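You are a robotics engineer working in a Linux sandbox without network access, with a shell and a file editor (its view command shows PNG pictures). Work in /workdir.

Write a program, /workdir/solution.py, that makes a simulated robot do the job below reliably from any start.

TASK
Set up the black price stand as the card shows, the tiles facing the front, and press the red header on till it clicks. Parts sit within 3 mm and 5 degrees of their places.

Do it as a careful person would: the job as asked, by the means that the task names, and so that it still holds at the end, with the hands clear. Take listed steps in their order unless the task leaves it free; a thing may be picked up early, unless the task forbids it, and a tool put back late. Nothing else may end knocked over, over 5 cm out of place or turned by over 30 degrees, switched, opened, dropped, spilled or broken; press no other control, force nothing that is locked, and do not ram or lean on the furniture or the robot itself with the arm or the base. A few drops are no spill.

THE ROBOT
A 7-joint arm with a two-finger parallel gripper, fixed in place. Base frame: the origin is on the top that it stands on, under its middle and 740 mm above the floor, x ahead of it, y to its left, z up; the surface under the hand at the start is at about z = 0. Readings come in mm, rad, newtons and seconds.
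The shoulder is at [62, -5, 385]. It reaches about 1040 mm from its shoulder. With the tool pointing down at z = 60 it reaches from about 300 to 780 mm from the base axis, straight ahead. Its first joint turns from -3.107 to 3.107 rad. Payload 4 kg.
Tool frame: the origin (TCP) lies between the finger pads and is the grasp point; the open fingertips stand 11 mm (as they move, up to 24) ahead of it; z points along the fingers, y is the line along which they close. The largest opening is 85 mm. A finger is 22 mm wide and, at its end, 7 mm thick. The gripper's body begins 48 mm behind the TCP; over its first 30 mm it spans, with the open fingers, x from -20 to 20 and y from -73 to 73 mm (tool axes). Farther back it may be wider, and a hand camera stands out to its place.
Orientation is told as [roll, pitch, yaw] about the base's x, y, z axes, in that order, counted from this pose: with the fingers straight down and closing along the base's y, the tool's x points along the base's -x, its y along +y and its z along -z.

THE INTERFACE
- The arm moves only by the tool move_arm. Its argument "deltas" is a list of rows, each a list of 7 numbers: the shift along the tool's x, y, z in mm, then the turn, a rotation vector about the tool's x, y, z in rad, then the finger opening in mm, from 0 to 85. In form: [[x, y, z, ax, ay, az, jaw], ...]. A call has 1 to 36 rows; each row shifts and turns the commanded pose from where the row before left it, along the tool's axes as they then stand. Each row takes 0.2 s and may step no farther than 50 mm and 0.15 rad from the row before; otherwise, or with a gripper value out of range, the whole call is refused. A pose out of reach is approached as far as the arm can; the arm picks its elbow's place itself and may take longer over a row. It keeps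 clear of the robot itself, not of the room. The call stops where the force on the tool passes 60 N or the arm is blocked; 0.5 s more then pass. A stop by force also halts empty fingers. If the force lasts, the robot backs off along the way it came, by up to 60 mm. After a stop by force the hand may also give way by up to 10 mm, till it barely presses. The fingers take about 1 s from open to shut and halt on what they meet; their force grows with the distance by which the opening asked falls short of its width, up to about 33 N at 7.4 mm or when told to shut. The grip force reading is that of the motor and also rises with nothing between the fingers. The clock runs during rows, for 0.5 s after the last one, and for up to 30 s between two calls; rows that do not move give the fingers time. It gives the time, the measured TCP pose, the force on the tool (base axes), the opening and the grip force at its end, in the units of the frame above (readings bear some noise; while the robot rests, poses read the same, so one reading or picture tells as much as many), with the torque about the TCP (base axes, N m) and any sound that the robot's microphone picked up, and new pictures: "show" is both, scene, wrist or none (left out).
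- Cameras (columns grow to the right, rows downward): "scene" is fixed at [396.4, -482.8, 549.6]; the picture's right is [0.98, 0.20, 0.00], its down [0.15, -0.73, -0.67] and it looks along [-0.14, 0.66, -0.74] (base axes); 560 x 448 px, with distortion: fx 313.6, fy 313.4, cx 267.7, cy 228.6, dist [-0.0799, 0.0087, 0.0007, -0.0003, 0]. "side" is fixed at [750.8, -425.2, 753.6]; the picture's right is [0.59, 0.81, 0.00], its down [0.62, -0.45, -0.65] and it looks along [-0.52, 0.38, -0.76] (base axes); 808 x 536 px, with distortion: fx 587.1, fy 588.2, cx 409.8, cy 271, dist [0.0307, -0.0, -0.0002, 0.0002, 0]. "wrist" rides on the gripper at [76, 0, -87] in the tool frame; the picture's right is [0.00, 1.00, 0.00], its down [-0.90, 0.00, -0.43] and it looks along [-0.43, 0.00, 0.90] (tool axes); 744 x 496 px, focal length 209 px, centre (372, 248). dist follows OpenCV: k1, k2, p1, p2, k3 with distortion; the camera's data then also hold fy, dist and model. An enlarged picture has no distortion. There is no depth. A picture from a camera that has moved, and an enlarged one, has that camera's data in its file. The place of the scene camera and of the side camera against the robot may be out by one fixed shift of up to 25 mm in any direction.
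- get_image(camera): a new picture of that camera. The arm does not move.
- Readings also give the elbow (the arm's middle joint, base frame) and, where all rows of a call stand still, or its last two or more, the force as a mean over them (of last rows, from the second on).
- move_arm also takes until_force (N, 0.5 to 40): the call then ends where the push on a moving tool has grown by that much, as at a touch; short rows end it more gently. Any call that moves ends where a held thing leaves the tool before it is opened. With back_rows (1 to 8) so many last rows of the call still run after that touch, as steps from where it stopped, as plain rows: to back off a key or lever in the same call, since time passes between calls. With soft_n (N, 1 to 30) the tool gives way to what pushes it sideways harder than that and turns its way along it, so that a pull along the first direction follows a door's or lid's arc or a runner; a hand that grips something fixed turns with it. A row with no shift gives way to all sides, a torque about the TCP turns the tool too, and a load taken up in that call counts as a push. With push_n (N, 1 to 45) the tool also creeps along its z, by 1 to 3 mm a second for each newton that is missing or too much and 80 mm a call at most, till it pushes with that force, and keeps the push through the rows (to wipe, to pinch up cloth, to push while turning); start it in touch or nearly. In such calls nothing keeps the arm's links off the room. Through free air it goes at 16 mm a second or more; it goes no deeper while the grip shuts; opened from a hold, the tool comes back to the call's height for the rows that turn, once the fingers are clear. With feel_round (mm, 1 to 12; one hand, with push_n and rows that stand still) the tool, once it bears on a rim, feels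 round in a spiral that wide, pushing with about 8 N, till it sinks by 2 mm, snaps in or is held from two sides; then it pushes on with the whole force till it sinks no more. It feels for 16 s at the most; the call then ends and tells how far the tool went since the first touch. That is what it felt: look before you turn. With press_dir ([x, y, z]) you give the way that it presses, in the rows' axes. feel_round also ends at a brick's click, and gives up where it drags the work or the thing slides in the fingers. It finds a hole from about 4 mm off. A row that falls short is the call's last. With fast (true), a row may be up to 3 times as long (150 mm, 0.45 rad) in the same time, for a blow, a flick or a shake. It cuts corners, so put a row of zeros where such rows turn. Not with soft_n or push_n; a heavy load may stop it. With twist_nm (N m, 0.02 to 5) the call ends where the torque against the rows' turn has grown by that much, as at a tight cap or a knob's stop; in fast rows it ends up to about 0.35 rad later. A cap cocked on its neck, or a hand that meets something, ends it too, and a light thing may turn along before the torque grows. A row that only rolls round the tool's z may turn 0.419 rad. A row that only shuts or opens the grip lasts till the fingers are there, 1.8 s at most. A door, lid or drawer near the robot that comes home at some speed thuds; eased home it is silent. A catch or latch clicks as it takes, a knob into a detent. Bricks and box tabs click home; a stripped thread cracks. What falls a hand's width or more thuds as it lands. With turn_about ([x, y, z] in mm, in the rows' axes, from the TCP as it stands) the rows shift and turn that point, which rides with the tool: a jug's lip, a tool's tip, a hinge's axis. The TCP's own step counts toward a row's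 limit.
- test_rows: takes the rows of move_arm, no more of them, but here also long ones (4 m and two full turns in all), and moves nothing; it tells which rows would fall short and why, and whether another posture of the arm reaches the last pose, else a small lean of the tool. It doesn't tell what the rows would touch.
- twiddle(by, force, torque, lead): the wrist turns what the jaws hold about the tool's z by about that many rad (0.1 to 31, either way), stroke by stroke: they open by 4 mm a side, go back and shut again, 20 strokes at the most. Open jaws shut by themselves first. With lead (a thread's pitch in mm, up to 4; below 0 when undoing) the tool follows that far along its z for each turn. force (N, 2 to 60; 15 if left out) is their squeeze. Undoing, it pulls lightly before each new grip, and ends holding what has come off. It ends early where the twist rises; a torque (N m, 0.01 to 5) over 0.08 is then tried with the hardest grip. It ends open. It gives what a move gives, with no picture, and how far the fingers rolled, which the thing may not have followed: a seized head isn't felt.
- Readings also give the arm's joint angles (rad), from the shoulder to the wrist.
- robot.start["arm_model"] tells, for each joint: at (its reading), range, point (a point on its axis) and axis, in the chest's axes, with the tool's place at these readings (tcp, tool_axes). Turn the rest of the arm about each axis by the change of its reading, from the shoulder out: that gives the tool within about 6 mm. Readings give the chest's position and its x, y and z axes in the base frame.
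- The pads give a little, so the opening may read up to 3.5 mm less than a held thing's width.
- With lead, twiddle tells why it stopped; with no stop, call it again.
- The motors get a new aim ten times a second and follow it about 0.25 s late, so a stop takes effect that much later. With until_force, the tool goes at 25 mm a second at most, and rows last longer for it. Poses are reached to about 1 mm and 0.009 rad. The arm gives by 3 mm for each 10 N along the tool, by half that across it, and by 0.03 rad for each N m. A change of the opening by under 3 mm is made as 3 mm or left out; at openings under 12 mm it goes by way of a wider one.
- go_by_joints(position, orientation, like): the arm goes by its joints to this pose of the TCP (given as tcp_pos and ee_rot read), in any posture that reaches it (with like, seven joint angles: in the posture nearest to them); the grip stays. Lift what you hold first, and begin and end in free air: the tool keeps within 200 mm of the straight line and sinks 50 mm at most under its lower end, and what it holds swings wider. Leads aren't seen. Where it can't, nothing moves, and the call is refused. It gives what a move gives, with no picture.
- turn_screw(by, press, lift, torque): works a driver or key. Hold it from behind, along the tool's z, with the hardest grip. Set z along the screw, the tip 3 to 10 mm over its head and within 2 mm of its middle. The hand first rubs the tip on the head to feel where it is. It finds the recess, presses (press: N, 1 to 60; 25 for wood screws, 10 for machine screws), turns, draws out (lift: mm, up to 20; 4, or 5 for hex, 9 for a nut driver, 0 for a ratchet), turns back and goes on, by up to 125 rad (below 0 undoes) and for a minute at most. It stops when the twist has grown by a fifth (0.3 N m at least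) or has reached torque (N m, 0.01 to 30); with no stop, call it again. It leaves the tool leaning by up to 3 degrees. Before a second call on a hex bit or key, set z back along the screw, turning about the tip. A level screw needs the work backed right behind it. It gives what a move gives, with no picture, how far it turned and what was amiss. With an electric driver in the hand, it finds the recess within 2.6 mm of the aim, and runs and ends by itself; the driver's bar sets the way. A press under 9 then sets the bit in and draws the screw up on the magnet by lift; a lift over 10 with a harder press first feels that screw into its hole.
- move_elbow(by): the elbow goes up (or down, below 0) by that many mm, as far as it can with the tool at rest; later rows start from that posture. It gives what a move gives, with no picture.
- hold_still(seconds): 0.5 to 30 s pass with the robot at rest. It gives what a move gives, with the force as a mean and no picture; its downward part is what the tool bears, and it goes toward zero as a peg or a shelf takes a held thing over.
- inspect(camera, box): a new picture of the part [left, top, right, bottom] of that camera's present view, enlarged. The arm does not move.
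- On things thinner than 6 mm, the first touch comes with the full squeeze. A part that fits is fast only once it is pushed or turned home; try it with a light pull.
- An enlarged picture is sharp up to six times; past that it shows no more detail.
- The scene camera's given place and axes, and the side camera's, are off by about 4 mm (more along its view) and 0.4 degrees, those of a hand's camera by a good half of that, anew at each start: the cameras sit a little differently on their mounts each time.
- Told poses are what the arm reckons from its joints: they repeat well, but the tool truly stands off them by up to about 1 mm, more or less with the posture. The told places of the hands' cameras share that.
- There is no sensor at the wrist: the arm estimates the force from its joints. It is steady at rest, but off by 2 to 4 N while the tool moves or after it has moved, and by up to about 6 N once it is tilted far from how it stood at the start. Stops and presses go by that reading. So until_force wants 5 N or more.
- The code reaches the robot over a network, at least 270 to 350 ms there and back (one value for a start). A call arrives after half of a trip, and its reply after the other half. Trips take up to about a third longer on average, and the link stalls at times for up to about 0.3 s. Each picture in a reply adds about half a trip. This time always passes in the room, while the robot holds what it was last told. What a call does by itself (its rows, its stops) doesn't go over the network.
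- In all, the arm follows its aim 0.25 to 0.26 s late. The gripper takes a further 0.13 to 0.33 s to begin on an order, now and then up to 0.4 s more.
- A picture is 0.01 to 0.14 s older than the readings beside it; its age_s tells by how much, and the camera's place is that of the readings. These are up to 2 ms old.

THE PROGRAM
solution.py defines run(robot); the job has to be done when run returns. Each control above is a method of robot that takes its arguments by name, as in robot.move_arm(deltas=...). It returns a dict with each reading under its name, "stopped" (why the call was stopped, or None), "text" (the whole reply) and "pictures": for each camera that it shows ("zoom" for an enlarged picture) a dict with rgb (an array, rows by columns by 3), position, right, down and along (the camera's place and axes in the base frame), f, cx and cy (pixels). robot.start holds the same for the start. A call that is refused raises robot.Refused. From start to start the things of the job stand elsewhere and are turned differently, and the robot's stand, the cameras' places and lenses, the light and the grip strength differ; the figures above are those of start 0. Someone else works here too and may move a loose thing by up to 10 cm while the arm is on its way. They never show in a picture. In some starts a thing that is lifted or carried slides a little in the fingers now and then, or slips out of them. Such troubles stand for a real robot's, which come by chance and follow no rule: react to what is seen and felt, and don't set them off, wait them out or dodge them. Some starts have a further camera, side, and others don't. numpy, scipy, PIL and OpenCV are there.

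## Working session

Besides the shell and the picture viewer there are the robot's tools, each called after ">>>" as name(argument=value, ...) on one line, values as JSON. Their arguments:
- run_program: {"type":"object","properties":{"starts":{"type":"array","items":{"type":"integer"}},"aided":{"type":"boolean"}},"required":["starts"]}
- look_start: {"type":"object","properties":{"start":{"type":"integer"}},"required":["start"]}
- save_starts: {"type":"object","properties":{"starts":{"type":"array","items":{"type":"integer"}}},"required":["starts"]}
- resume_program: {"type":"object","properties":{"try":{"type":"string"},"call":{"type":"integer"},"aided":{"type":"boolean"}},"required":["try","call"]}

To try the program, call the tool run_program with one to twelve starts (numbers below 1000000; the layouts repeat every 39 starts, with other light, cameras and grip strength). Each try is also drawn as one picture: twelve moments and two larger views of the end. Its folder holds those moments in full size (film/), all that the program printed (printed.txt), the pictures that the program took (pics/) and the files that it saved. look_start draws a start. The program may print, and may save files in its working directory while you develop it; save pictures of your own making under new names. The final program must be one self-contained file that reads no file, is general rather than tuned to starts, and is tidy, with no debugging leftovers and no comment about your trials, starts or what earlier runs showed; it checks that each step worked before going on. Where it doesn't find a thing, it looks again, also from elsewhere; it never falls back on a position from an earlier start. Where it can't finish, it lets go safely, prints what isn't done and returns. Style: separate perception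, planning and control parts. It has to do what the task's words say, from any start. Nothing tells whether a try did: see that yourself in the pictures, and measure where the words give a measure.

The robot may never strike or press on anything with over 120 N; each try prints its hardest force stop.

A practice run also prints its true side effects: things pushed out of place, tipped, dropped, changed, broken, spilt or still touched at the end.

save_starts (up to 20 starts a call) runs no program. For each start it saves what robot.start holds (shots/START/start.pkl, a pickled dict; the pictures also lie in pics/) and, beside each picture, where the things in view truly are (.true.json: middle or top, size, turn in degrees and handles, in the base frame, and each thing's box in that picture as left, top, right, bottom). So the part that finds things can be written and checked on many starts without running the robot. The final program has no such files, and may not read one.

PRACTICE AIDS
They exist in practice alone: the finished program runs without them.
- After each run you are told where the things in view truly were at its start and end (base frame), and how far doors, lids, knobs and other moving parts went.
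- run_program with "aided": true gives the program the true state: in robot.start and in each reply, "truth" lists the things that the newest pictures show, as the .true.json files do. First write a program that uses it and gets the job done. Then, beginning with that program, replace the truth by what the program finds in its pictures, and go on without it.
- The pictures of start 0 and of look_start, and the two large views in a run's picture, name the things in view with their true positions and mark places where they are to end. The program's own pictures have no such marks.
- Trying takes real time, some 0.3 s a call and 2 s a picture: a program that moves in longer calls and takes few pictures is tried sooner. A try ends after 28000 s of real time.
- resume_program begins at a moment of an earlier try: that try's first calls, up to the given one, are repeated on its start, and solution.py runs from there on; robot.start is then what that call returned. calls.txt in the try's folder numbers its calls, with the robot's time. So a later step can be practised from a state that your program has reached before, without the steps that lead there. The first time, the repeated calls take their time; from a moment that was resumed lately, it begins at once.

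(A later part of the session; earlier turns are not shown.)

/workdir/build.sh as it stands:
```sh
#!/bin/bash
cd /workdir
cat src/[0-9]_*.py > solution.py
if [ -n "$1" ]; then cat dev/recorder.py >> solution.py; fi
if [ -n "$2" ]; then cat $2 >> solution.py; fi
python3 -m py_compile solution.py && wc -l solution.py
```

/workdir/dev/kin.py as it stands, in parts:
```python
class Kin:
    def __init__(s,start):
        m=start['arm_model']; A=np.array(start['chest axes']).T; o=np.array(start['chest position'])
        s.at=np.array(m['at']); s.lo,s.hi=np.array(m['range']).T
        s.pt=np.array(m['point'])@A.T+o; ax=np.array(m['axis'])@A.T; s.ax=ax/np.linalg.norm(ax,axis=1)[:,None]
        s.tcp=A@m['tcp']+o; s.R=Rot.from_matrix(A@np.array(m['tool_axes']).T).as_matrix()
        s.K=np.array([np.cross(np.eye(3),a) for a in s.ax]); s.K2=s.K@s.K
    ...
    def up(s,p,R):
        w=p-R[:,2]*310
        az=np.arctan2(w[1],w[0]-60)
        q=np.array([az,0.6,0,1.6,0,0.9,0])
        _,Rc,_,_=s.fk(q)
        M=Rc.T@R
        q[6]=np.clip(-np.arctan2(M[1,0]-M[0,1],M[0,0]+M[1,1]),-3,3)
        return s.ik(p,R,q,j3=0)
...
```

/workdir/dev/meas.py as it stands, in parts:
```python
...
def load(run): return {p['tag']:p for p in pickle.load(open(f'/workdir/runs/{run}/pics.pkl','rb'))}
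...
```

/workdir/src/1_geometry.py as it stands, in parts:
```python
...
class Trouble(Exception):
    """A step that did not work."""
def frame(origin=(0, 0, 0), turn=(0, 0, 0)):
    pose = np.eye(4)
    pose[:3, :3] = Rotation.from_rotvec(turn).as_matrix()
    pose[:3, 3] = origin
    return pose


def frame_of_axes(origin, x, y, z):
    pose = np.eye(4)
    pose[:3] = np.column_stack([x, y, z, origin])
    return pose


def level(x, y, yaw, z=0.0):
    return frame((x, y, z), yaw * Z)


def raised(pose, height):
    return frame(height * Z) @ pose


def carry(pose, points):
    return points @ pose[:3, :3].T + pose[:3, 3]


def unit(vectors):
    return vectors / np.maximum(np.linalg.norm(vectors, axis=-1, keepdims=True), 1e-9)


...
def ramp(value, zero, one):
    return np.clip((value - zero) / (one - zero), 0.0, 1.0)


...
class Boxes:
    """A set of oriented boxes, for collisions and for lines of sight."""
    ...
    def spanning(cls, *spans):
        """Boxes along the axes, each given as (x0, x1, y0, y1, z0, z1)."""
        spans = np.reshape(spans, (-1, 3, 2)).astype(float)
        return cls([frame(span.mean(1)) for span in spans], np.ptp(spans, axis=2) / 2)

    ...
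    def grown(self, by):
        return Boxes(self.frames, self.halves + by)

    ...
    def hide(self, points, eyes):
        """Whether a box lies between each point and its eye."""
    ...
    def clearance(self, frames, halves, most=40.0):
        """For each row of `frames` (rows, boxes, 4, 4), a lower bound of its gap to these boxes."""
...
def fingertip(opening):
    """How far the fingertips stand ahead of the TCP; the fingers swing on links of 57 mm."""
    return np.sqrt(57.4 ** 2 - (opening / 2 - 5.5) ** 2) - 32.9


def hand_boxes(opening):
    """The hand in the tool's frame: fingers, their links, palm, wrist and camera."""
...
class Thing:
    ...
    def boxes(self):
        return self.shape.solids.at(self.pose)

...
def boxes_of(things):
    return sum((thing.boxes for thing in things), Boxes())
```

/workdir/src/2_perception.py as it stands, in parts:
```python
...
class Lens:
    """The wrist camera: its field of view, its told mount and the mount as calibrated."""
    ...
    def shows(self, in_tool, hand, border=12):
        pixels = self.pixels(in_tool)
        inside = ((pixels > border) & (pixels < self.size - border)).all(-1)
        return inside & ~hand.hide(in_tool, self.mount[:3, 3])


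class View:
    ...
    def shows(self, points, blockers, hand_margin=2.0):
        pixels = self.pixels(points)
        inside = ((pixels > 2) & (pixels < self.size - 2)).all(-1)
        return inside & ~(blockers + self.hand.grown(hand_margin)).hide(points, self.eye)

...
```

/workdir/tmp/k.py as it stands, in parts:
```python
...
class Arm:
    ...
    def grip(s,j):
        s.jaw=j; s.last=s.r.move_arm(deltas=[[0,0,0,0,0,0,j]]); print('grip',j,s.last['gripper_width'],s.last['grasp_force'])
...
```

```bash
cd /workdir && cat > src/3_planning.py <<'EOF'


# ======================================================================================
# Planning
# ======================================================================================

JAW_MARGIN = 16.0
BACK_OFF = frame(-75 * Z)
CARRY_HEIGHT = 105.0


def lowest(shape, pose):
    return shape.solids.at(pose).corners()[:, 2].min()


def lift_for(shape, pose):
    """How far a thing is lifted from this pose so that it clears the low things on the table."""
    return max(CARRY_HEIGHT - lowest(shape, pose), 35.0)


class Kinematics:
    """The arm's postures, worked out for many poses at a time."""

    SWIVELS = (0.0, 0.7, -0.7)
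    WRIST = 310.0

    def __init__(self, start):
        model = start["arm_model"]
        chest = frame_of_axes(start["chest position"], *start["chest axes"])
        self.zero = np.array(model["at"])
        self.low, self.high = np.array(model["range"]).T
        self.points = carry(chest, np.array(model["point"]))[..., None]
        self.axes = unit(np.array(model["axis"]) @ chest[:3, :3].T)
        self.tool = chest @ frame_of_axes(model["tcp"], *model["tool_axes"])
        self.tool[:3, :3] = Rotation.from_matrix(self.tool[:3, :3]).as_matrix()

    def forward(self, joints):
        """The tool's poses and Jacobians; shifts count in wrist lengths."""
        turns = (joints - self.zero)[..., None] * self.axes
        turns = Rotation.from_rotvec(turns.reshape(-1, 3)).as_matrix().reshape(-1, 7, 3, 3)
        links = np.tile(np.eye(4), (len(joints), 7, 1, 1))
        links[..., :3, :3], links[..., :3, 3:] = turns, self.points - turns @ self.points
        links = np.stack(list(itertools.accumulate(links.swapaxes(0, 1), np.matmul)), axis=1)
        tools = links[:, -1] @ self.tool
        axes = (links[..., :3, :3] @ self.axes[..., None])[..., 0]
        points = (links[..., :3, :3] @ self.points + links[..., :3, 3:])[..., 0]
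        shifts = np.cross(axes, tools[:, None, :3, 3] - points) / self.WRIST
        return tools, np.concatenate([shifts, axes], axis=2).swapaxes(1, 2)

    def poses(self, joints):
        return self.forward(np.atleast_2d(joints))[0]

    def solve(self, poses, joints, rounds=12):
        """Postures near the given ones, with the same swivel, and whether they reach the poses."""
        for _ in range(rounds):
            tools, slopes = self.forward(joints)
            turns = Rotation.from_matrix(poses[:, :3, :3] @ tools[:, :3, :3].swapaxes(1, 2))
            miss = np.hstack([(poses - tools)[:, :3, 3] / self.WRIST, turns.as_rotvec()])
            slopes[:, :, 2] = 0
            damped = slopes @ slopes.swapaxes(1, 2) + 1e-3 * np.eye(6)
            step = (slopes.swapaxes(1, 2) @ np.linalg.solve(damped, miss[..., None]))[..., 0]
            step /= np.maximum(np.abs(step).max(1, keepdims=True) / 0.6, 1)
            joints = np.clip(joints + step, self.low + 0.04, self.high - 0.04)
        return joints, np.linalg.norm(miss, axis=1) < 3e-3

    def seeds(self, poses, swivel):
        """Rough elbow-up postures."""
        wrists = poses[:, :3, 3] - self.WRIST * poses[:, :3, 2] - SHOULDER
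        joints = np.tile([0.0, 0.6, swivel, 1.6, 0.0, 0.9, 0.0], (len(poses), 1))
        joints[:, 0] = np.arctan2(wrists[:, 1], wrists[:, 0])
        joints = self.solve(poses, joints, 0 if swivel is None else 1)[0]
        left = self.poses(joints)[:, :3, :3].swapaxes(1, 2) @ poses[:, :3, :3]
        roll = joints[:, 6] - np.arctan2(left[:, 1, 0] - left[:, 0, 1], left[:, 0, 0] + left[:, 1, 1])
        joints[:, 6] = (roll + np.pi) % (2 * np.pi) - np.pi
        return joints

    def strain(self, joints):
        """How near a posture is to the joints' limits or to a stretched arm."""
        room = np.minimum(joints - self.low, self.high - joints)
        return 2 * ramp(room, 0.35, 0.04).sum(1) + 3 * ramp(joints[:, 3], 0.8, 0.3)

    def chains(self, steps):
        """For poses (steps, rows, 4, 4) to be passed in turn: each row's cost and its postures."""
        count = steps.shape[1]
        joints = np.concatenate([self.seeds(steps[0], swivel) for swivel in self.SWIVELS])
        costs, chain = np.repeat(np.abs(self.SWIVELS), count), []
        for poses in steps:
            before = joints
            joints, reached = self.solve(np.tile(poses, (len(self.SWIVELS), 1, 1)), joints, 7 if chain else 16)
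            smooth = np.abs(joints - before).max(1) < (0.9 if chain else np.inf)
            costs = costs + np.where(reached & smooth, self.strain(joints) / len(steps), np.inf)
            chain.append(joints)
        best = costs.reshape(-1, count).argmin(0) * count + np.arange(count)
        return costs[best], np.array(chain)[:, best]


class Grips:
    """The ways to hold a box-shaped thing between the pads, as tool poses in the thing's frame.
    Grips of one kind differ only in where the pads lie on it."""

    def __init__(self, shape, lens):
        half, corners = shape.solids.halves[0], shape.solids.corners()
        pad = np.array(list(itertools.product(np.arange(-10, 11, 4), [0], np.arange(-37, 0, 3))))
        grips = []
        kinds = itertools.product(np.flatnonzero(half < 25), np.radians(np.arange(0, 360, 15)), (1, -1))
        for kind, (axis, angle, side) in enumerate(kinds):
            width, y = 2 * half[axis], side * np.eye(3)[axis]
            z = np.roll([0, np.cos(angle), np.sin(angle)], axis)
            tip, hand = fingertip(width), hand_boxes(width)
            spots = np.clip(half - 15, 0, 30) * (1 - np.abs(y))
            anchors = itertools.product(*({-spot, 0.0, spot} for spot in spots))
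            for anchor, depth in itertools.product(anchors, (13, 8, 3, -2)):
                pose = frame_of_axes(anchor + (depth - tip) * z, np.cross(y, z), y, z)
                area = 12 * (np.abs(carry(pose, pad + tip * Z)) < half).all(1).sum()
                if area >= 120:
                    grips.append((pose, width, kind, 3 * ramp(area, 560, 120) + np.linalg.norm(anchor) / 100))
        self.poses, self.widths, self.kinds, self.costs = map(np.array, zip(*grips))
        for width in set(self.widths):
            rows = self.widths == width
            back = inverse(self.poses[rows])
            in_tool = corners @ back[:, :3, :3].swapaxes(1, 2) + back[:, None, :3, 3]
            self.costs[rows] += 2 * (lens.shows(in_tool, hand_boxes(width)).sum(1) < 2)


@dataclass
class Move:
    """One pick and place: the grip, where the thing is to go, and the postures over both ends."""
    cost: float
    kind: int
    grip: np.ndarray
    width: float
    goal: np.ndarray
    before_pick: np.ndarray
    before_place: np.ndarray


class Planner:
    def __init__(self, start, lens):
        self.kinematics, self.lens = Kinematics(start), lens
        self.grips = {shape: Grips(shape, lens) for shape in (TILE, HEADER)}

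    @staticmethod
    def obstacles(things):
        return sum((thing.boxes.grown(8 * (thing.shape is CARD)) for thing in things),
                   TABLE.at(frame(-Z)) + ROBOT_BASE.grown(3))

    @staticmethod
    def gaps(tools, carried, obstacles):
        return obstacles.clearance(tools[:, None] @ carried.frames, carried.halves)

    # ---- Routes ----------------------------------------------------------------------

    def hops(self, start, end):
        """Postures from start to end, so close that the tool stays near each straight line."""
        places = self.kinematics.poses(np.linspace(start, end, 9))[:, :3, 3]
        bulge = np.linalg.norm(places - np.linspace(places[0], places[-1], 9), axis=1).max()
        if bulge < 120 and places[:, 2].min() > places[::8, 2].min() - 25:
            return [end]
        middle = (start + end) / 2
        return self.hops(start, middle) + self.hops(middle, end)

    def route(self, start, end, carried, obstacles):
        """The postures by which the hand, with what it carries, gets from start to end."""
        ends = np.array([start, end])
        tools = self.kinematics.poses(ends)
        end_gaps = self.gaps(tools, carried, obstacles)
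        for height in (0, 220, 300, 380, 460, 540):
            higher = tools.copy()
            higher[:, 2, 3] = np.maximum(tools[:, 2, 3], height)
            over = self.kinematics.solve(higher, ends)[0]
            for vias in ([over[0]], [over[1]], over) if height else ([],):
                way = [start, *vias, end]
                path = self.kinematics.poses(np.concatenate(
                    [np.linspace(a, b, 8 + int(16 * np.abs(a - b).max())) for a, b in zip(way, way[1:])]))
                gone = np.linalg.norm(path[:, None, :3, 3] - tools[:, :3, 3], axis=2)
                if (self.gaps(path, carried, obstacles) > np.minimum((end_gaps - 3 + 0.15 * gone).min(1), 25)).all():
                    return [hop for a, b in zip(way, way[1:]) if np.abs(a - b).max() > 0.01
                            for hop in self.hops(a, b)]
        raise Trouble("no free way for the arm")

    # ---- Viewpoints ------------------------------------------------------------------

    def overview(self, azimuth, joints):
        """Postures high over the table from which the camera looks all round."""
        spot = SHOULDER[:2] + 380 * np.array([np.cos(azimuth), np.sin(azimuth)])
        yaws = azimuth + np.pi + np.array([-2.1, 0, 2.1])
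        poses = np.array([level(*spot, yaw, 420) @ POINTING_DOWN for yaw in yaws])
        postures = self.kinematics.chains(poses[None])[1][0]
        return min(postures, postures[::-1], key=lambda order: abs(order[0, 6] - joints[6]))

    def viewpoint(self, points, side, joints, things):
        """A posture from which the camera sees the points well, from about the direction `side`."""
        middle, hand = points.mean(0), hand_boxes(40)
        poses = []
        for bearing, reach, height, askew in itertools.product(
                np.arctan2(side[1], side[0]) + np.radians([0, 25, -25, 50, -50, 90, -90]),
                (100, 170, 240), (190, 260, 340), (0, 0.7, -0.7, 1.4, -1.4)):
            pose = level(0, 0, bearing + askew + np.pi, height) @ POINTING_DOWN
            eye = middle[:2] + reach * np.array([np.cos(bearing), np.sin(bearing)])
            pose[:2, 3] = eye - (pose @ self.lens.mount)[:2, 3]
            poses.append(pose)
        poses = np.array(poses)
        poses = poses[self.gaps(poses, hand_boxes(85) + HAND_CAMERA, self.obstacles(things)) > 35]
        if len(poses) == 0:
            raise Trouble("no place to look from")
        eyes, back = (poses @ self.lens.mount)[:, :3, 3], inverse(poses)
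        blockers = ROBOT_BASE + boxes_of(thing for thing in things if thing.shape is CARD)
        seen = self.lens.shows(points @ back[:, :3, :3].swapaxes(1, 2) + back[:, None, :3, 3], hand.grown(6))
        seen &= ~blockers.hide(points, eyes[:, None])
        wanted = unit(0.8 * unit(side * (1, 1, 0)) + Z)
        costs, (postures,) = self.kinematics.chains(poses[None])
        costs += (8 * (1 - seen.mean(1)) + 8 * (1 - unit(eyes - middle) @ wanted)
                  + np.linalg.norm(eyes - middle, axis=1) / 250 + 0.1 * np.abs(postures - joints).max(1))
        if not np.isfinite(costs.min()):
            raise Trouble("no place to look from")
        return postures[costs.argmin()]

    # ---- Picking and placing ---------------------------------------------------------

    @staticmethod
    def stations(shape, pose, grips):
        """The tool backed off from the grip, at the grip, and lifted with the thing."""
        tools = pose @ grips
        return np.array([tools @ BACK_OFF, tools, raised(tools, lift_for(shape, pose))])

    def crowding(self, shape, pose, grips, width, obstacles):
        """How tight it is for the open hand at the thing, on its way in, and on its way up."""
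        hand = hand_boxes(width + JAW_MARGIN) + HAND_CAMERA
        backed, tools, lifted = self.stations(shape, pose, grips)
        gaps = self.gaps(tools, hand, obstacles + shape.solids.at(pose))
        for end, share in itertools.product((backed, lifted), (0.25, 0.55, 1.0)):
            free = gaps > 2.5
            if free.any():
                gaps[free] = np.minimum(gaps[free], self.gaps((tools + share * (end - tools))[free], hand, obstacles))
        return np.where(gaps > 2.5, 3 * ramp(gaps, 8, 2.5), np.inf)

    def direct(self, shape, start, goal, obstacles, shunned=()):
        """The best move that takes a thing from start to goal in one grip, or None."""
        grips = self.grips[shape]
        costs = grips.costs + 4 * np.isin(grips.kinds, shunned)
        for pose in (start, goal):
            lean = np.arccos(np.clip(-(pose @ grips.poses)[:, 2, 2], -1, 1))
            costs = costs + np.where(lean < 1.1, 2 * lean ** 2 + lean, np.inf)
        for pose, width in itertools.product((start, goal), set(grips.widths)):
            rows = np.flatnonzero(np.isfinite(costs) & (grips.widths == width))
            if len(rows):
                costs[rows] += self.crowding(shape, pose, grips.poses[rows], width, obstacles)
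        rows = np.argsort(costs)[:np.isfinite(costs).sum()]
        rows = rows[np.unique(grips.kinds[rows], return_index=True)[1]]
        if len(rows) == 0:
            return None
        steps = np.concatenate([self.stations(shape, pose, grips.poses[rows]) for pose in (start, goal)], axis=1)
        strains, postures = self.kinematics.chains(steps)
        totals = costs[rows] + strains[:len(rows)] + strains[len(rows):]
        best = totals.argmin()
        if not np.isfinite(totals[best]):
            return None
        row = rows[best]
        return Move(totals[best], grips.kinds[row], grips.poses[row], grips.widths[row], goal,
                    postures[0, best], postures[2, len(rows) + best])

    def free_spots(self, near, things, count):
        """Roomy spots of the table, between the robot and the things that stand on it."""
        outline = np.concatenate([thing.boxes.corners()[:, :2] for thing in things] + [[(150, -100), (150, 100)]])
        hull = cv2.convexHull(outline.astype(np.float32))
        spots = np.array([(x, y, 0) for x in range(-200, 800, 30) for y in range(-700, 700, 30)
                          if cv2.pointPolygonTest(hull, (x, y), True) > 20])
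        post = Boxes.spanning((0, 0, 0, 0, 0, 250))
        room = (boxes_of(things) + ROBOT_BASE).clearance(
            np.array([frame(spot) for spot in spots])[:, None] @ post.frames, post.halves, 120.0)
        reach = np.linalg.norm((spots - SHOULDER)[:, :2], axis=1)
        costs = np.where(room > 35, np.abs(reach - 440) / 3 + np.linalg.norm(spots - near, axis=1) / 10 - room, np.inf)
        chosen = []
        while len(chosen) < count and np.isfinite(costs.min()):
            chosen.append(spots[costs.argmin()])
            costs[np.linalg.norm(spots - chosen[-1], axis=1) < 100] = np.inf
        return chosen

    def next_move(self, thing, goals, others, shunned=()):
        """A move to one of the goals, or else to a rest on the table from which the thing can be
        taken in a better grip."""
        shape, obstacles = thing.shape, self.obstacles(others)

        def onward(start, shunned=()):
            moves = [self.direct(shape, start, goal, obstacles, shunned) for goal in goals]
            return min(filter(None, moves), key=lambda move: move.cost, default=None)

        best = onward(thing.pose, shunned)
        least = best.cost if best else np.inf
        for spot in self.free_spots(thing.place, others, 3):
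            if least < REGRIP_COST + 12:
                break
            for rest in resting_poses(shape, spot, 8):
                first = self.direct(shape, thing.pose, rest, obstacles, shunned)
                if first and first.cost + REGRIP_COST < least:
                    second = onward(rest)
                    total = REGRIP_COST + first.cost + (second.cost if second else 60 - 20 * rest[2, 2])
                    if total < least:
                        best, least = first, total
        if best is None:
            raise Trouble(f"no way to take hold of the {thing.name}")
        return best


REGRIP_COST = 6.0


def resting_poses(shape, spot, count):
    """A box-shaped thing on each face but its top, at `count` yaws."""
    tips = [np.eye(4)] + [frame(turn=np.pi / 2 * axis) for axis in (Y, -Y, X, -X)]
    return [level(*spot[:2], yaw, -lowest(shape, tip)) @ tip
            for tip in tips for yaw in np.arange(count) * 2 * np.pi / count]
EOF
sed -i 's/        joints = self.solve(poses, joints, 0 if swivel is None else 1)\[0\]\n//' src/3_planning.py
python3 - <<'EOF'
import re
p='/workdir/src/3_planning.py'
s=open(p).read()
s=s.replace("        joints = self.solve(poses, joints, 0 if swivel is None else 1)[0]\n","")
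s=s.replace("            tip, hand = fingertip(width), hand_boxes(width)\n","            tip = fingertip(width)\n")
s=s.replace("\n\nREGRIP_COST = 6.0\n\n\ndef resting","\n\ndef resting").replace("CARRY_HEIGHT = 105.0\n","CARRY_HEIGHT = 105.0\nREGRIP_COST = 6.0\n")
open(p,'w').write(s)
EOF
python3 - <<'EOF'
import json,glob
for n in (2,13):
    for f in sorted(glob.glob(f'/workdir/shots/{n}/pics/*.true.json'))[:1]:
        j=json.load(open(f)); print(type(j)); 
        for t in (j if isinstance(j,list) else j['things']): print(t)
EOF
```

```text
<class 'dict'>
{'name': 'price stand', 'centre': [425.0, -189.0, 42.0], 'size': [240.0, 75.0, 84.0], 'yaw': -164.0, 'tilt': 0, 'foot_top_z': [0.0, 84.0], 'box': [261, 201, 324, 314]}
{'name': 'currency tile', 'centre': [616.0, -197.0, 39.0], 'size': [40.0, 14.0, 60.0], 'yaw': 152.0, 'tilt': 0, 'foot_top_z': [9.0, 69.0], 'box': [329, 190, 350, 219]}
{'name': 'number two tile', 'centre': [717.0, -160.0, 39.0], 'size': [40.0, 14.0, 60.0], 'yaw': 152.0, 'tilt': 0, 'foot_top_z': [9.0, 69.0], 'box': [332, 168, 351, 194]}
{'name': 'number six tile', 'centre': [194.0, -203.0, 39.0], 'size': [40.0, 14.0, 60.0], 'yaw': 169.0, 'tilt': 0, 'foot_top_z': [9.0, 69.0], 'box': [221, 309, 248, 353]}
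{'name': 'number two tile', 'centre': [108.0, -268.0, 39.0], 'size': [40.0, 14.0, 60.0], 'yaw': 169.0, 'tilt': 0, 'foot_top_z': [9.0, 69.0], 'box': [227, 365, 256, 415]}
{'name': 'sale header', 'centre': [415.0, -329.0, 11.0], 'size': [228.0, 22.0, 36.0], 'yaw': 166.0, 'tilt': 90, 'foot_top_z': [0.0, 22.0], 'box': [315, 253, 407, 334]}
{'name': 'number nine tile', 'centre': [653.0, -126.0, 39.0], 'size': [40.0, 14.0, 60.0], 'yaw': 152.0, 'tilt': 0, 'foot_top_z': [9.0, 69.0], 'box': [307, 176, 327, 203]}
<class 'dict'>
{'name': 'price stand', 'centre': [489.0, 187.0, 42.0], 'size': [240.0, 75.0, 84.0], 'yaw': -147.0, 'tilt': 0, 'foot_top_z': [0.0, 84.0], 'box': [221, 203, 322, 292]}
{'name': 'currency tile', 'centre': [721.0, 333.0, 39.0], 'size': [40.0, 14.0, 60.0], 'yaw': -99.0, 'tilt': 0, 'foot_top_z': [9.0, 69.0], 'box': [161, 296, 176, 327]}
{'name': 'number two tile', 'centre': [654.0, 417.0, 39.0], 'size': [40.0, 14.0, 60.0], 'yaw': -99.0, 'tilt': 0, 'foot_top_z': [9.0, 69.0], 'box': [200, 330, 212, 363]}
{'name': 'number six tile', 'centre': [350.0, 16.0, 39.0], 'size': [40.0, 14.0, 60.0], 'yaw': -149.0, 'tilt': 0, 'foot_top_z': [9.0, 69.0], 'box': [308, 167, 325, 192]}
{'name': 'number two tile', 'centre': [329.0, -90.0, 39.0], 'size': [40.0, 14.0, 60.0], 'yaw': -149.0, 'tilt': 0, 'foot_top_z': [9.0, 69.0], 'box': [307, 139, 323, 163]}
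{'name': 'sale header', 'centre': [560.0, 102.0, 11.0], 'size': [228.0, 22.0, 36.0], 'yaw': 42.0, 'tilt': 90, 'foot_top_z': [0.0, 22.0], 'box': [197, 190, 273, 261]}
{'name': 'number nine tile', 'centre': [391.0, -53.0, 39.0], 'size': [40.0, 14.0, 60.0], 'yaw': -149.0, 'tilt': 0, 'foot_top_z': [9.0, 69.0], 'box': [286, 151, 303, 175]}
{'name': 'tile holder', 'centre': [339.0, -37.0, 9.0], 'size': [140.0, 125.0, 18.0], 'yaw': -149.0, 'tilt': 0, 'foot_top_z': [0.0, 18.0], 'box': [278, 152, 350, 202]}
{'name': 'number four tile', 'centre': [288.0, -21.0, 39.0], 'size': [40.0, 14.0, 60.0], 'yaw': -149.0, 'tilt': 0, 'foot_top_z': [9.0, 69.0], 'box': [328, 155, 345, 179]}
```

```bash
cd /workdir && cat > dev/world.py <<'EOF'
import sys,json,glob,pickle,time
sys.path.insert(0,'/workdir')
import numpy as np
from solution import *
def truth_list(n):
    out=[]
    for f in sorted(glob.glob(f'/workdir/shots/{n}/pics/*.true.json')):
        out+=json.load(open(f))['things']
    return out
def tpose(t,z=None): return level(*t['centre'][:2],np.radians(t['yaw']),t['centre'][2] if z is None else z)
def true_world(L):
    d={t['name']:t for t in L}
    W={}
    W['stand']=Thing('stand',STAND,tpose(d['price stand'],0))
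    h=d['sale header']; W['header']=Thing('header',HEADER,tpose(h)@(frame(turn=np.pi/2*X) if h['tilt']>45 else np.eye(4)))
    if 'price card' in d: W['card']=Thing('card',CARD,tpose(d['price card'],0))
    else:
        k=[k for k in d if 'card' in k]
        if k: W['card']=Thing('card',CARD,tpose(d[k[0]],0))
    W['A']=Thing('A',HOLDER,tpose(d['currency tile'],0)@frame((-36,-40,0)))
    W['B']=Thing('B',HOLDER,tpose(d['number six tile'],0)@frame((36,40,0)))
    for hn,names in (('A',['2a','3','9a','AED']),('B',['6','9b','4','2b'])):
        for nme,p in zip(names,POCKETS): W[nme]=Thing(nme,TILE,W[hn].pose@p,W[hn])
    return W
def start_of(n): return pickle.load(open(f'/workdir/shots/{n}/start.pkl','rb'))
def tool_of(r):
    p=frame(r['tcp_pos']); p[:3,:3]=Rotation.from_euler('xyz',r['ee_rot']).as_matrix(); return p@POINTING_DOWN
LAYOUTS=[n for n in range(39) if n!=29]
EOF
cat > dev/t_plan.py <<'EOF'
from world import *
def lean(T): return np.degrees(np.arccos(-T[2,2]))
for n in [int(a) for a in sys.argv[1:]] or LAYOUTS:
    W=true_world(truth_list(n)); st=start_of(n)
    if 'card' not in W:
        s,h=W['stand'].place,W['header'].place
        yaw=np.arctan2(*W['header'].pose[1::-1,0]); y=np.array([-np.sin(yaw),np.cos(yaw),0])
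        if y@(h-s)<0: yaw+=np.pi;y=-y
        W['card']=Thing('card',CARD,level(*(h+160*y)[:2],yaw))
    t=time.time()
    lens=Lens(st['pictures']['wrist'],tool_of(st)); P=Planner(st,lens)
    out=f'{n:2d} init {time.time()-t:.1f} '
    q=np.array(st['joint angles'])
    order=sorted(zip(['AED','2a','6','2b'],SLOTS),key=lambda e:np.linalg.norm((W[e[0]].place-SHOULDER)[:2]))
    t=time.time();hops=0
    for name,seat in order+[('header',HEADER_SEAT)]:
        th=W[name]; goals=[W['stand'].pose@seat]
        if name=='header': goals.append(goals[0]@HALF_TURN)
        others=[o for o in W.values() if o is not th]
        out+=f'| {name} '
        for k in range(4):
            try:
                m=P.next_move(th,goals,others)
                r=P.route(q,m.before_pick,hand_boxes(m.width+16)+HAND_CAMERA,P.obstacles(W.values()))
                st_=P.stations(th.shape,th.pose,m.grip[None]); q=P.kinematics.solve(st_[2],m.before_pick[None])[0][0]
                r2=P.route(q,m.before_place,hand_boxes(m.width)+HAND_CAMERA+th.shape.solids.at(inverse(m.grip)),P.obstacles(others))
            except Trouble as e: out+=f'TROUBLE {e}';break
            st_=P.stations(th.shape,m.goal,m.grip[None]); q=P.kinematics.solve(st_[0],m.before_place[None])[0][0]
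            out+=f'{m.cost:.1f}w{m.width:.0f}l{lean(th.pose@m.grip):.0f}/{lean(m.goal@m.grip):.0f}h{len(r)}{len(r2)} '
            th.pose=m.goal
            if any(m.goal is g for g in goals):break
    print(out,f'{time.time()-t:.1f}s',flush=True)
EOF
./build.sh && cd dev && timeout 560 python3 t_plan.py
```

```text
953 solution.py
 0 init 0.6 | 6 3.7w40l30/30h22 | 2b 13.1w14l60/60h41 | 2a 1.0w14l15/15h22 | AED 0.8w14lnan/0h22 | header 1.3w22l15/15h12  5.6s
 1 init 0.6 | 6 2.6w40l15/15h12 | 2b 1.5w14l0/0h12 | AED 0.0w14l0/0h12 | 2a 0.0w14l0/0h12 | header 0.0w22l0/0h12  5.4s
 2 init 0.5 | 6 1.5w14l15/15h12 | 2b 1.4w14l15/15h12 | AED 0.0w14lnan/nanh12 | 2a 0.0w14lnan/nanh12 | header 7.3w36l30/60h11 4.7w22l45/45h42  17.7s
 3 init 0.3 | 6 3.7w40l30/30h12 | 2b 3.5w14l30/30h22 | 2a 0.0w14l0/0h22 | AED 0.0w14l0/0h12 | header 0.0w22l0/0h12  3.0s
 4 init 0.3 | 6 2.5w14l30/30h12 | 2b 0.9w14l0/0h12 | 2a 0.8w14l15/15h22 | AED 0.8w14l15/15h12 | header 0.0w22l0/0h22  3.0s
 5 init 0.3 | 2a 2.0w40l15/15h22 | AED 1.6w14l15/15h12 | 6 0.8w14l0/0h22 | 2b 0.1w14l0/0h12 | header 0.8w22l15/15h22  3.1s
 6 init 0.3 | 6 0.8w14l15/15h12 | 2b 0.9w14l15/15h12 | AED 0.5w14l0/0h12 | 2a 0.8w14l15/15h12 | header 0.0w22l0/0h12  3.1s
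 7 init 0.4 | 2b 0.4w14l0/0h22 | 6 0.0w14l0/0h11 | AED 0.8w14l15/15h12 | 2a 2.1w14l30/30h22 | header 1.0w22l0/0h22  3.8s
 8 init 0.4 | 2b 0.5w14lnan/0h12 | 6 0.0w14lnan/0h11 | AED 0.7w14l0/0h11 | 2a 1.1w14l15/15h12 | header 0.0w22l0/0h22  3.2s
 9 init 0.3 | 2b 0.7w14l0/0h12 | 6 0.0w14l0/0h12 | AED 0.7w14l0/0h12 | 2a 2.5w14l30/30h21 | header 6.6w36l45/45h21 4.5w22l45/45h32  8.3s
10 init 0.3 | AED 1.6w14l0/0h12 | 2a 0.0w14l0/0h11 | 6 0.0w14l0/0h12 | 2b 0.0w14l0/0h12 | header 0.0w22l0/0h12  4.0s
11 init 0.5 | 6 3.5w40l30/30h22 | 2b 4.0w14l30/30h22 | 2a 0.8w14l15/15h22 | AED 0.7w14l0/nanh22 | header 1.1w22l15/15h12  3.3s
12 init 0.4 | 6 2.8w14l15/15h12 | 2b 1.6w14l0/0h21 | AED 1.6w14lnan/0h22 | 2a 0.8w14l15/15h12 | header 5.9w36l45/45h21 5.7w22l45/45h32  12.9s
13 init 0.4 | 2b 0.8w14l15/15h22 | 6 0.8w14l15/15h12 | 2a 0.8w14l15/15h22 | AED 1.4w14l15/15h22 | header 7.2w36l45/45h26 4.9w22l60/30h42  20.3s
14 init 0.9 | 6 0.0w14lnan/0h11 | 2b 0.0w14lnan/0h12 | AED 0.8w14l15/15h22 | 2a 2.4w14l30/30h22 | header 0.0w22l0/0h22  7.1s
15 init 0.5 | 2b 0.9w14l15/15h12 | 6 0.1w14l0/0h22 | AED 0.0w14lnan/0h12 | 2a 0.8w14l15/15h12 | header 0.2w22lnan/0h22  3.0s
16 init 0.3 | 6 3.2w40l15/15h12 | 2b 1.7w14l0/0h11 | AED 0.8w14l15/15h22 | 2a 0.1w14lnan/0h22 | header 7.4w36l45/45h24 4.5w22l45/45h31  9.2s
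17 init 0.5 | 6 2.7w14l30/30h32 | 2b 2.1w14lnan/0h12 | AED 0.0w14l0/0h22 | 2a 0.0w14l0/0h12 | header 0.0w22l0/0h12  3.7s
18 init 0.4 | 2a 1.2w14l0/0h12 | AED 0.6w14l0/0h12 | 6 0.0w14l0/0h12 | 2b 1.1w14l0/0h12 | header 0.0w22l0/0h12  3.8s
19 init 0.6 | 6 3.5w40l30/30h12 | 2b 3.1w14l15/15h22 | AED 0.0w14l0/nanh22 | 2a 0.0w14l0/nanh12 | header TROUBLE no way to take hold of the header 6.9s
20 init 0.6 | 6 1.4w14l15/15h12 | 2b 0.9w14l0/0h12 | AED 0.0w14l0/0h12 | 2a 1.1w14l15/15h12 | header 0.0w22l0/0h22  4.6s
21 init 0.5 | 6 1.8w14l15/15h12 | 2b 1.8w14l15/15h12 | AED 0.0w14l0/nanh22 | 2a 0.2w14l0/nanh12 | header 6.5w36l30/60h22 TROUBLE no free way for the arm 31.8s
22 init 0.5 | AED 1.0w14l15/15h12 | 2a 0.8w14l0/0h22 | 2b 0.0w14l0/0h12 | 6 0.5w14l0/0h12 | header 0.0w22l0/0h12  3.1s
23 init 0.3 | AED 1.9w14l15/15h12 | 2a 0.5w14l0/0h11 | 6 1.0w14l0/0h12 | 2b 1.1w14l15/15h12 | header 0.0w22l0/0h12  3.2s
24 init 0.4 | 2b 0.8w14l15/15h12 | 6 0.6w14l0/0h12 | AED 0.8w14l15/15h12 | 2a 1.2w14l15/15h22 | header 0.0w22l0/0h22  3.7s
25 init 0.3 | 6 2.4w40l15/15h12 | 2b 0.5w14lnan/0h12 | AED 0.0w14lnan/0h12 | 2a 0.0w14lnan/0h12 | header 0.0w22l0/0h22  3.4s
26 init 0.3 | 6 4.1w40l30/30h11 | 2b 3.4w14l30/30h12 | AED 0.4w14l0/0h22 | 2a 0.8w14l15/15h12 | header 0.9w22l15/15h12  4.7s
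27 init 0.9 | 6 10.2w40l45/45h34 1.2w14l15/15h22 | 2b 12.0w14l60/60h21 | AED 0.4w14l0/0h42 | 2a 0.8w14l15/15h12 | header 1.0w22l15/15h22  14.0s
28 init 0.3 | 2b 0.7w14lnan/0h12 | 6 0.0w14lnan/0h12 | AED 0.8w14l15/15h12 | 2a 1.0w14l15/15h12 | header 0.0w22lnan/0h12  4.9s
30 init 0.9 | AED 0.8w14l15/15h12 | 2a 0.8w14l15/15h12 | 6 0.0w14l0/0h12 | 2b 0.8w14l15/15h12 | header 5.9w36l45/45h24 TROUBLE no free way for the arm 28.4s
31 init 0.8 | AED 0.7w14l0/0h12 | 2a 0.0w14l0/0h11 | 6 0.8w14l15/15h12 | 2b 1.8w14l15/15h12 | header 7.7w36l45/45h21 4.9w22l60/30h42  17.6s
32 init 0.4 | 6 1.4w14l15/15h12 | 2b 0.3w14l0/0h12 | AED 0.8w14l0/0h12 | 2a 2.1w14l30/30h22 | header 0.0w22l0/0h22  3.9s
33 init 0.3 | 2b 1.6w14l15/15h22 | 6 1.0w14l15/15h12 | AED 0.0w14l0/0h12 | 2a 1.5w14l15/15h12 | header 6.9w36l45/45h22 5.1w22l60/30h32  6.8s
34 init 0.3 | 2b 1.4w14l15/15h12 | 6 0.8w14l15/15h12 | AED 0.8w14l15/15h22 | 2a 1.3w14l15/15h12 | header 6.9w36l45/45h23 TROUBLE no free way for the arm 17.2s
35 init 0.3 | 2b 0.0w14l0/0h12 | 6 0.0w14l0/0h11 | AED 0.8w14l15/15h12 | 2a 2.2w14l30/30h23 | header 0.0w22l0/0h22  2.8s
36 init 0.3 | 6 0.8w14l15/15h12 | 2b 0.9w14l15/15h22 | AED 0.8w14l15/15h12 | 2a 0.8w14l15/15h12 | header 0.0w22l0/0h12  2.9s
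37 init 0.3 | 6 2.1w14l15/15h11 | 2b 2.5w14l15/15h12 | AED 0.7w14l0/0h22 | 2a 0.8w14l0/0h22 | header 0.0w22lnan/0h12  2.7s
38 init 0.3 | AED 1.0w14l15/15h12 | 2a 0.9w14l15/15h12 | 6 0.0w14l0/0h22 | 2b 0.8w14l15/15h12 | header 0.0w22l0/0h12  3.1s/workdir/dev/t_plan.py:2: RuntimeWarning: invalid value encountered in arccos
  def lean(T): return np.degrees(np.arccos(-T[2,2]))
```

```bash
cd /workdir/dev && cat > t2.py <<'EOF'
from world import *
np.set_printoptions(precision=2,suppress=True,linewidth=160)
for n,name in ((0,'2b'),(27,'2b'),(27,'6')):
    W=true_world(truth_list(n)); st=start_of(n)
    lens=Lens(st['pictures']['wrist'],tool_of(st)); P=Planner(st,lens)
    th=W[name]; print(n,name,th.place)
    G=P.grips[TILE]; obs=P.obstacles([o for o in W.values() if o is not th])
    lean=np.degrees(np.arccos(np.clip(-(th.pose@G.poses)[:,2,2],-1,1)))
    for kind in np.unique(G.kinds[lean<62]):
        rows=np.flatnonzero(G.kinds==kind); w=G.widths[rows[0]]
        c=G.costs[rows]+P.crowding(TILE,th.pose,G.poses[rows],w,obs); r=rows[c.argmin()]
        s,q=P.kinematics.chains(P.stations(TILE,th.pose,G.poses[[r]]))
        T=th.pose@G.poses[r]
        if lean[r]<47: print(kind,w,T[:3,2],'crowd %.1f strain %.1f'%(c.min(),s[0]),q[1,0])
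EOF
python3 t2.py
```

```text
0 2b [  -3.79 -277.15   39.  ]
30 40.0 [-0.26  0.66 -0.71] crowd 1.4 strain 0.0 [-1.53  1.1   0.    1.68  0.27  1.13  0.13]
31 40.0 [-0.26  0.66 -0.71] crowd 1.4 strain 0.7 [-1.1   1.23  0.7   1.69 -0.36  1.16 -2.39]
32 40.0 [-0.19  0.46 -0.87] crowd 1.2 strain 0.0 [-1.58  0.94  0.    1.93  0.28  0.78  0.15]
33 40.0 [-0.19  0.46 -0.87] crowd 1.2 strain 0.7 [-1.12  1.06  0.7   1.95 -0.5   0.85 -2.23]
34 40.0 [-0.1   0.24 -0.97] crowd 1.2 strain 0.0 [-1.66  0.82  0.    2.16  0.3   0.41  0.19]
35 40.0 [-0.1   0.24 -0.97] crowd 1.2 strain 0.7 [-1.17  0.94  0.7   2.18 -0.83  0.58 -1.83]
36 40.0 [-0.  0. -1.] crowd 0.4 strain 1.3 [-1.8   0.79  0.    2.4   0.   -0.04  0.62]
37 40.0 [-0.  0. -1.] crowd 0.4 strain 1.3 [-1.8   0.79  0.    2.4   0.   -0.04 -2.53]
38 40.0 [ 0.1  -0.24 -0.97] crowd 1.2 strain inf [-2.07  0.84  0.    2.49 -2.66  0.51  3.01]
39 40.0 [ 0.1  -0.24 -0.97] crowd 1.2 strain inf [-2.03  0.84  0.    2.49 -2.74  0.52  0.47]
40 40.0 [ 0.19 -0.46 -0.87] crowd 1.2 strain inf [-2.44  1.06  0.    2.49 -2.4   0.91  3.01]
41 40.0 [ 0.19 -0.46 -0.87] crowd 4.1 strain inf [-2.34  1.03  0.    2.49 -2.54  0.94  0.71]
42 40.0 [ 0.26 -0.66 -0.71] crowd 1.4 strain inf [-2.81  1.35  0.    2.49 -2.13  1.07  3.01]
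43 40.0 [ 0.26 -0.66 -0.71] crowd inf strain inf [-2.72  1.37  0.    2.49 -2.25  1.14  1.04]
66 14.0 [-0.66 -0.26 -0.71] crowd 0.2 strain inf [-0.91  1.12  0.    2.47  1.76  0.77 -0.64]
67 14.0 [-0.66 -0.26 -0.71] crowd 0.1 strain inf [-0.91  1.12  0.    2.47  1.75  0.76 -3.01]
68 14.0 [-0.46 -0.19 -0.87] crowd 0.0 strain inf [-1.19  1.    0.    2.49  2.16  0.65 -0.69]
69 14.0 [-0.46 -0.19 -0.87] crowd 0.0 strain inf [-1.18  1.    0.    2.49  2.13  0.64 -3.01]
70 14.0 [-0.24 -0.1  -0.97] crowd 0.0 strain inf [-1.51  0.84  0.    2.49  2.43  0.39 -0.57]
71 14.0 [-0.24 -0.1  -0.97] crowd 0.0 strain inf [-1.5   0.84  0.    2.49  2.4   0.38 -3.01]
72 14.0 [-0. -0. -1.] crowd 0.0 strain 1.3 [-1.8   0.81  0.    2.4   0.   -0.07  2.19]
73 14.0 [-0. -0. -1.] crowd 0.0 strain 1.3 [-1.8   0.81  0.    2.4   0.   -0.07 -0.96]
74 14.0 [ 0.24  0.1  -0.97] crowd 0.0 strain 0.7 [-2.01  0.84  0.    2.22 -0.57  0.33  2.96]
75 14.0 [ 0.24  0.1  -0.97] crowd 0.0 strain 0.1 [-2.01  0.84  0.    2.22 -0.57  0.33 -0.19]
76 14.0 [ 0.46  0.19 -0.87] crowd 0.0 strain 0.7 [-2.62  1.1  -0.7   1.98  0.47  0.71  2.05]
77 14.0 [ 0.46  0.19 -0.87] crowd 0.0 strain 0.0 [-2.15  0.93  0.    2.   -0.45  0.71 -0.19]
78 14.0 [ 0.66  0.26 -0.71] crowd 0.0 strain 0.7 [-2.67  1.27 -0.7   1.75  0.31  0.99  2.28]
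79 14.0 [ 0.66  0.26 -0.71] crowd 0.0 strain 0.0 [-2.23  1.1   0.    1.77 -0.43  1.03 -0.16]
27 2b [ 167.56 -216.65   39.  ]
30 40.0 [-0.56  0.43 -0.71] crowd inf strain 0.0 [-0.89  1.12  0.    1.78  0.2   1.03  0.07]
31 40.0 [-0.56  0.43 -0.71] crowd inf strain 0.7 [-0.43  1.25  0.7   1.8  -0.47  1.11 -2.4 ]
32 40.0 [-0.4   0.3  -0.87] crowd inf strain 0.0 [-0.93  0.96  0.    2.03  0.23  0.67  0.07]
33 40.0 [-0.4   0.3  -0.87] crowd 1.2 strain 0.7 [-0.45  1.05  0.7   2.06 -0.58  0.81 -2.24]
34 40.0 [-0.21  0.16 -0.97] crowd 3.2 strain 0.4 [-0.99  0.76  0.    2.28  0.25  0.36  0.1 ]
35 40.0 [-0.21  0.16 -0.97] crowd 1.2 strain 1.2 [-1.49  0.98 -0.7   2.26  1.16  0.72  2.33]
36 40.0 [-0.  0. -1.] crowd 0.4 strain inf [-1.12  0.8   0.    2.49 -0.   -0.19  0.47]
37 40.0 [-0.  0. -1.] crowd 0.4 strain inf [-1.12  0.8   0.    2.49 -0.   -0.19 -2.67]
38 40.0 [ 0.21 -0.16 -0.97] crowd 1.2 strain inf [-1.35  0.84  0.    2.49  0.26 -0.7   0.48]
39 40.0 [ 0.21 -0.16 -0.97] crowd 1.2 strain inf [-1.35  0.84  0.    2.49  0.26 -0.7  -2.66]
40 40.0 [ 0.4  -0.3  -0.87] crowd inf strain inf [-2.16  1.31  0.    2.49 -2.37  1.09  3.01]
41 40.0 [ 0.4  -0.3  -0.87] crowd inf strain inf [-1.74  1.22  0.    2.49 -2.66  1.3   0.9 ]
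42 40.0 [ 0.56 -0.43 -0.71] crowd inf strain inf [-2.73  1.66  0.    2.49 -2.13  1.    3.01]
43 40.0 [ 0.56 -0.43 -0.71] crowd inf strain inf [-2.31  1.57  0.    2.49 -2.32  1.28  1.41]
66 14.0 [-0.43 -0.56 -0.71] crowd 0.2 strain inf [-0.14  1.11  0.    2.45  1.53  0.67 -0.62]
67 14.0 [-0.43 -0.56 -0.71] crowd 0.2 strain inf [-0.14  1.11  0.    2.45  1.52  0.67 -3.01]
68 14.0 [-0.3  -0.4  -0.87] crowd 0.0 strain inf [-0.39  0.99  0.    2.49  2.03  0.57 -0.82]
69 14.0 [-0.3  -0.4  -0.87] crowd 0.0 strain inf [-0.36  1.    0.    2.49  1.96  0.57 -3.01]
70 14.0 [-0.16 -0.21 -0.97] crowd 0.0 strain inf [-0.76  0.88  0.    2.49  2.51  0.45 -0.87]
71 14.0 [-0.16 -0.21 -0.97] crowd 0.0 strain inf [-0.7   0.88  0.    2.49  2.37  0.44 -3.01]
72 14.0 [-0. -0. -1.] crowd 0.0 strain inf [-1.12  0.84  0.    2.49 -0.   -0.23  2.04]
73 14.0 [-0. -0. -1.] crowd 0.0 strain inf [-1.12  0.84  0.    2.49 -0.   -0.23 -1.1 ]
74 14.0 [ 0.16  0.21 -0.97] crowd 0.0 strain inf [-1.38  0.83  0.    2.38 -1.05  0.22  3.01]
75 14.0 [ 0.16  0.21 -0.97] crowd 0.0 strain 1.1 [-1.38  0.83  0.    2.38 -1.08  0.22  0.24]
76 14.0 [ 0.3   0.4  -0.87] crowd 0.0 strain 0.7 [-2.04  1.11 -0.7   2.16  0.62  0.53  1.85]
77 14.0 [ 0.3   0.4  -0.87] crowd 0.0 strain 0.0 [-1.55  0.93  0.    2.18 -0.64  0.55 -0.03]
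78 14.0 [ 0.43  0.56 -0.71] crowd 0.0 strain 0.7 [-2.13  1.27 -0.7   1.94  0.36  0.81  2.2 ]
79 14.0 [ 0.43  0.56 -0.71] crowd 0.0 strain 0.0 [-1.65  1.08  0.    1.96 -0.52  0.87 -0.07]
27 6 [ 147. -111.   39.]
30 40.0 [-0.56  0.43 -0.71] crowd inf strain 0.0 [-0.75  1.09  0.    2.08  0.11  0.76 -0.  ]
31 40.0 [-0.56  0.43 -0.71] crowd 5.5 strain 0.7 [-0.25  1.16  0.7   2.09 -0.58  1.   -2.36]
32 40.0 [-0.4   0.3  -0.87] crowd inf strain 0.8 [-0.77  0.96  0.    2.33  0.17  0.38 -0.05]
33 40.0 [-0.4   0.3  -0.87] crowd inf strain 1.4 [-1.29  1.15 -0.7   2.31  1.08  0.8   2.12]
34 40.0 [-0.21  0.16 -0.97] crowd inf strain inf [-0.82  0.9   0.    2.49 -0.45 -0.1   0.61]
35 40.0 [-0.21  0.16 -0.97] crowd inf strain inf [-0.82  0.9   0.    2.49 -0.45 -0.1  -2.53]
36 40.0 [-0.  0. -1.] crowd inf strain inf [-0.92  0.83  0.    2.49 -0.   -0.57  0.27]
37 40.0 [-0.  0. -1.] crowd inf strain inf [-0.92  0.83  0.    2.49 -0.   -0.57 -2.87]
38 40.0 [ 0.21 -0.16 -0.97] crowd inf strain inf [-0.95  0.18  0.    2.49  3.01  0.23 -3.01]
39 40.0 [ 0.21 -0.16 -0.97] crowd inf strain inf [-0.97  0.16  0.    2.49  0.27 -0.25 -3.01]
40 40.0 [ 0.4  -0.3  -0.87] crowd inf strain inf [ 1.95  1.24  0.    2.49 -0.18 -0.56  3.01]
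41 40.0 [ 0.4  -0.3  -0.87] crowd inf strain inf [ 3.01  0.87  0.    2.49 -2.62  0.53  2.17]
42 40.0 [ 0.56 -0.43 -0.71] crowd inf strain inf [ 2.42  1.46  0.    2.49 -2.26  0.13  3.01]
43 40.0 [ 0.56 -0.43 -0.71] crowd inf strain inf [ 2.87  1.57  0.    2.49 -2.64  0.57  2.44]
66 14.0 [-0.43 -0.56 -0.71] crowd 2.3 strain inf [ 0.34  1.14  0.    2.44  1.04  0.47 -0.55]
67 14.0 [-0.43 -0.56 -0.71] crowd 2.3 strain inf [ 0.33  1.14  0.    2.44  1.03  0.47 -3.01]
68 14.0 [-0.3  -0.4  -0.87] crowd inf strain inf [ 0.09  1.08  0.    2.49  2.13  0.45 -1.41]
69 14.0 [-0.3  -0.4  -0.87] crowd inf strain inf [ 0.26  1.11  0.    2.49  1.85  0.44 -3.01]
70 14.0 [-0.16 -0.21 -0.97] crowd inf strain inf [-0.32  0.91  0.    2.49  2.68  0.58 -1.52]
71 14.0 [-0.16 -0.21 -0.97] crowd inf strain inf [ 0.08  0.94  0.    2.49  2.12  0.47 -3.01]
72 14.0 [-0. -0. -1.] crowd inf strain inf [-0.92  0.82  0.    2.49 -0.   -0.55  1.84]
73 14.0 [-0. -0. -1.] crowd inf strain inf [-0.92  0.82  0.    2.49 -0.   -0.55 -1.3 ]
74 14.0 [ 0.16  0.21 -0.97] crowd inf strain inf [-1.6   0.9   0.    2.49 -2.03  0.34  3.01]
75 14.0 [ 0.16  0.21 -0.97] crowd inf strain inf [-1.37  0.91  0.    2.49 -2.58  0.37  1.78]
76 14.0 [ 0.3   0.4  -0.87] crowd inf strain inf [-1.62  1.01  0.    2.49 -1.29  0.3   3.01]
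77 14.0 [ 0.3   0.4  -0.87] crowd inf strain inf [-1.62  1.01  0.    2.49 -1.36  0.29  0.81]
78 14.0 [ 0.43  0.56 -0.71] crowd inf strain 1.2 [-2.28  1.33 -0.7   2.27  0.73  0.59  1.92]
79 14.0 [ 0.43  0.56 -0.71] crowd inf strain 0.6 [-1.74  1.12  0.    2.29 -0.65  0.56  0.22]
```

```bash
cd /workdir && python3 - <<'EOF'
p='/workdir/src/3_planning.py'
s=open(p).read()
s=s.replace('''    def solve(self, poses, joints, rounds=12):
        """Postures near the given ones, with the same swivel, and whether they reach the poses."""''','''    def solve(self, poses, joints, rounds=12, keep_swivel=False):
        """Postures near the given ones, and whether they reach the poses."""''')
s=s.replace("            slopes[:, :, 2] = 0\n","            slopes[:, :, 2] *= not keep_swivel\n")
s=s.replace('''        joints = np.concatenate([self.seeds(steps[0], swivel) for swivel in self.SWIVELS])
        costs, chain = np.repeat(np.abs(self.SWIVELS), count), []
        for poses in steps:
            before = joints
            joints, reached = self.solve(np.tile(poses, (len(self.SWIVELS), 1, 1)), joints, 7 if chain else 16)
            smooth = np.abs(joints - before).max(1) < (0.9 if chain else np.inf)
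            costs = costs + np.where(reached & smooth, self.strain(joints) / len(steps), np.inf)
            chain.append(joints)
''','''        steps = np.tile(steps, (1, len(self.SWIVELS), 1, 1))
        swivels = np.repeat(self.SWIVELS, count)
        joints = self.solve(steps[0], self.seeds(steps[0], swivels), keep_swivel=True)[0]
        costs, chain = np.abs(swivels), []
        for poses in steps:
            before = joints
            joints, reached = self.solve(poses, joints, 6)
            smooth = np.abs(joints - before).max(1) < 0.9
            costs = costs + np.where(reached & smooth, self.strain(joints) / len(steps), np.inf)
            chain.append(joints)
''')
s=s.replace('''    def seeds(self, poses, swivel):''','''    def seeds(self, poses, swivels):''')
s=s.replace('''        joints = np.tile([0.0, 0.6, swivel, 1.6, 0.0, 0.9, 0.0], (len(poses), 1))
        joints[:, 0] = np.arctan2(wrists[:, 1], wrists[:, 0])
''','''        joints = np.tile([0.0, 0.6, 0.0, 1.6, 0.0, 0.9, 0.0], (len(poses), 1))
        joints[:, 0], joints[:, 2] = np.arctan2(wrists[:, 1], wrists[:, 0]) + 0.7 * swivels, swivels
''')
s=s.replace("np.where(lean < 1.1, 2 * lean ** 2 + lean, np.inf)","np.where(lean < 1.1, lean + 3 * lean ** 3, np.inf)")
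s=s.replace('''        for spot in self.free_spots(thing.place, others, 3):
            if least < REGRIP_COST + 12:
                break
''','''        for tried, spot in enumerate(self.free_spots(thing.place, others, 3)):
            if least < REGRIP_COST + (14 if tried else 3):
                break
''')
s=s.replace("3 * ramp(area, 560, 120) + np.linalg.norm(anchor) / 100))","3 * ramp(area, 560, 120) + np.linalg.norm(anchor) / 100 + width / 30))")
open(p,'w').write(s)
EOF
./build.sh; cd dev; sed -i 's/np.arccos(-T\[2,2\])/np.arccos(min(1,-T[2,2]))/' t_plan.py; sed -i "s/except Trouble as e: out+=f'TROUBLE {e}';break/except Trouble as e:\n                out+=f'TROUBLE {e}';pickle.dump((W,q,locals().get('m')),open(f'..\/tmp\/fail{n}.pkl','wb'));break/" t_plan.py; python3 t_plan.py 0 19 21 27 30 34
```

```text
955 solution.py
 0 init 1.0 | 6 4.8w40l30/30h22 | 2b 1.7w14l0/0h11 2.7w14l30/30h12 | 2a 1.3w14l15/15h22 | AED 1.2w14l15/15h21 | header 1.9w22l15/15h12  25.7s
19 init 0.3 | 6 3.9w14l30/30h22 | 2b 2.9w14l15/15h12 | AED 0.5w14l0/0h22 | 2a 0.5w14l0/0h12 | header TROUBLE no way to take hold of the header 3.8s
21 init 0.3 | 6 2.1w14l15/15h12 | 2b 2.1w14l15/15h12 | AED 0.5w14l0/0h22 | 2a 0.6w14l0/0h12 | header 8.8w36l30/60h22 TROUBLE no free way for the arm 29.3s
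27 init 0.6 | 6 12.0w40l45/45h34 1.5w14l15/15h22 | 2b 2.2w14l15/15h24 2.4w14l15/15h11 | AED 0.9w14l0/0h22 | 2a 1.1w14l15/15h12 | header 1.5w22l15/15h22  17.8s
30 init 0.7 | AED 1.1w14l15/15h12 | 2a 1.1w14l15/15h12 | 6 0.5w14l0/0h12 | 2b 1.1w14l15/15h12 | header 7.6w36l45/45h24 TROUBLE no free way for the arm 13.7s
34 init 0.3 | 2b 1.8w14l15/15h12 | 6 1.1w14l15/15h12 | AED 1.1w14l15/15h22 | 2a 1.6w14l15/15h12 | header 8.6w36l45/45h22 6.2w22l60/30h42  13.8s
```

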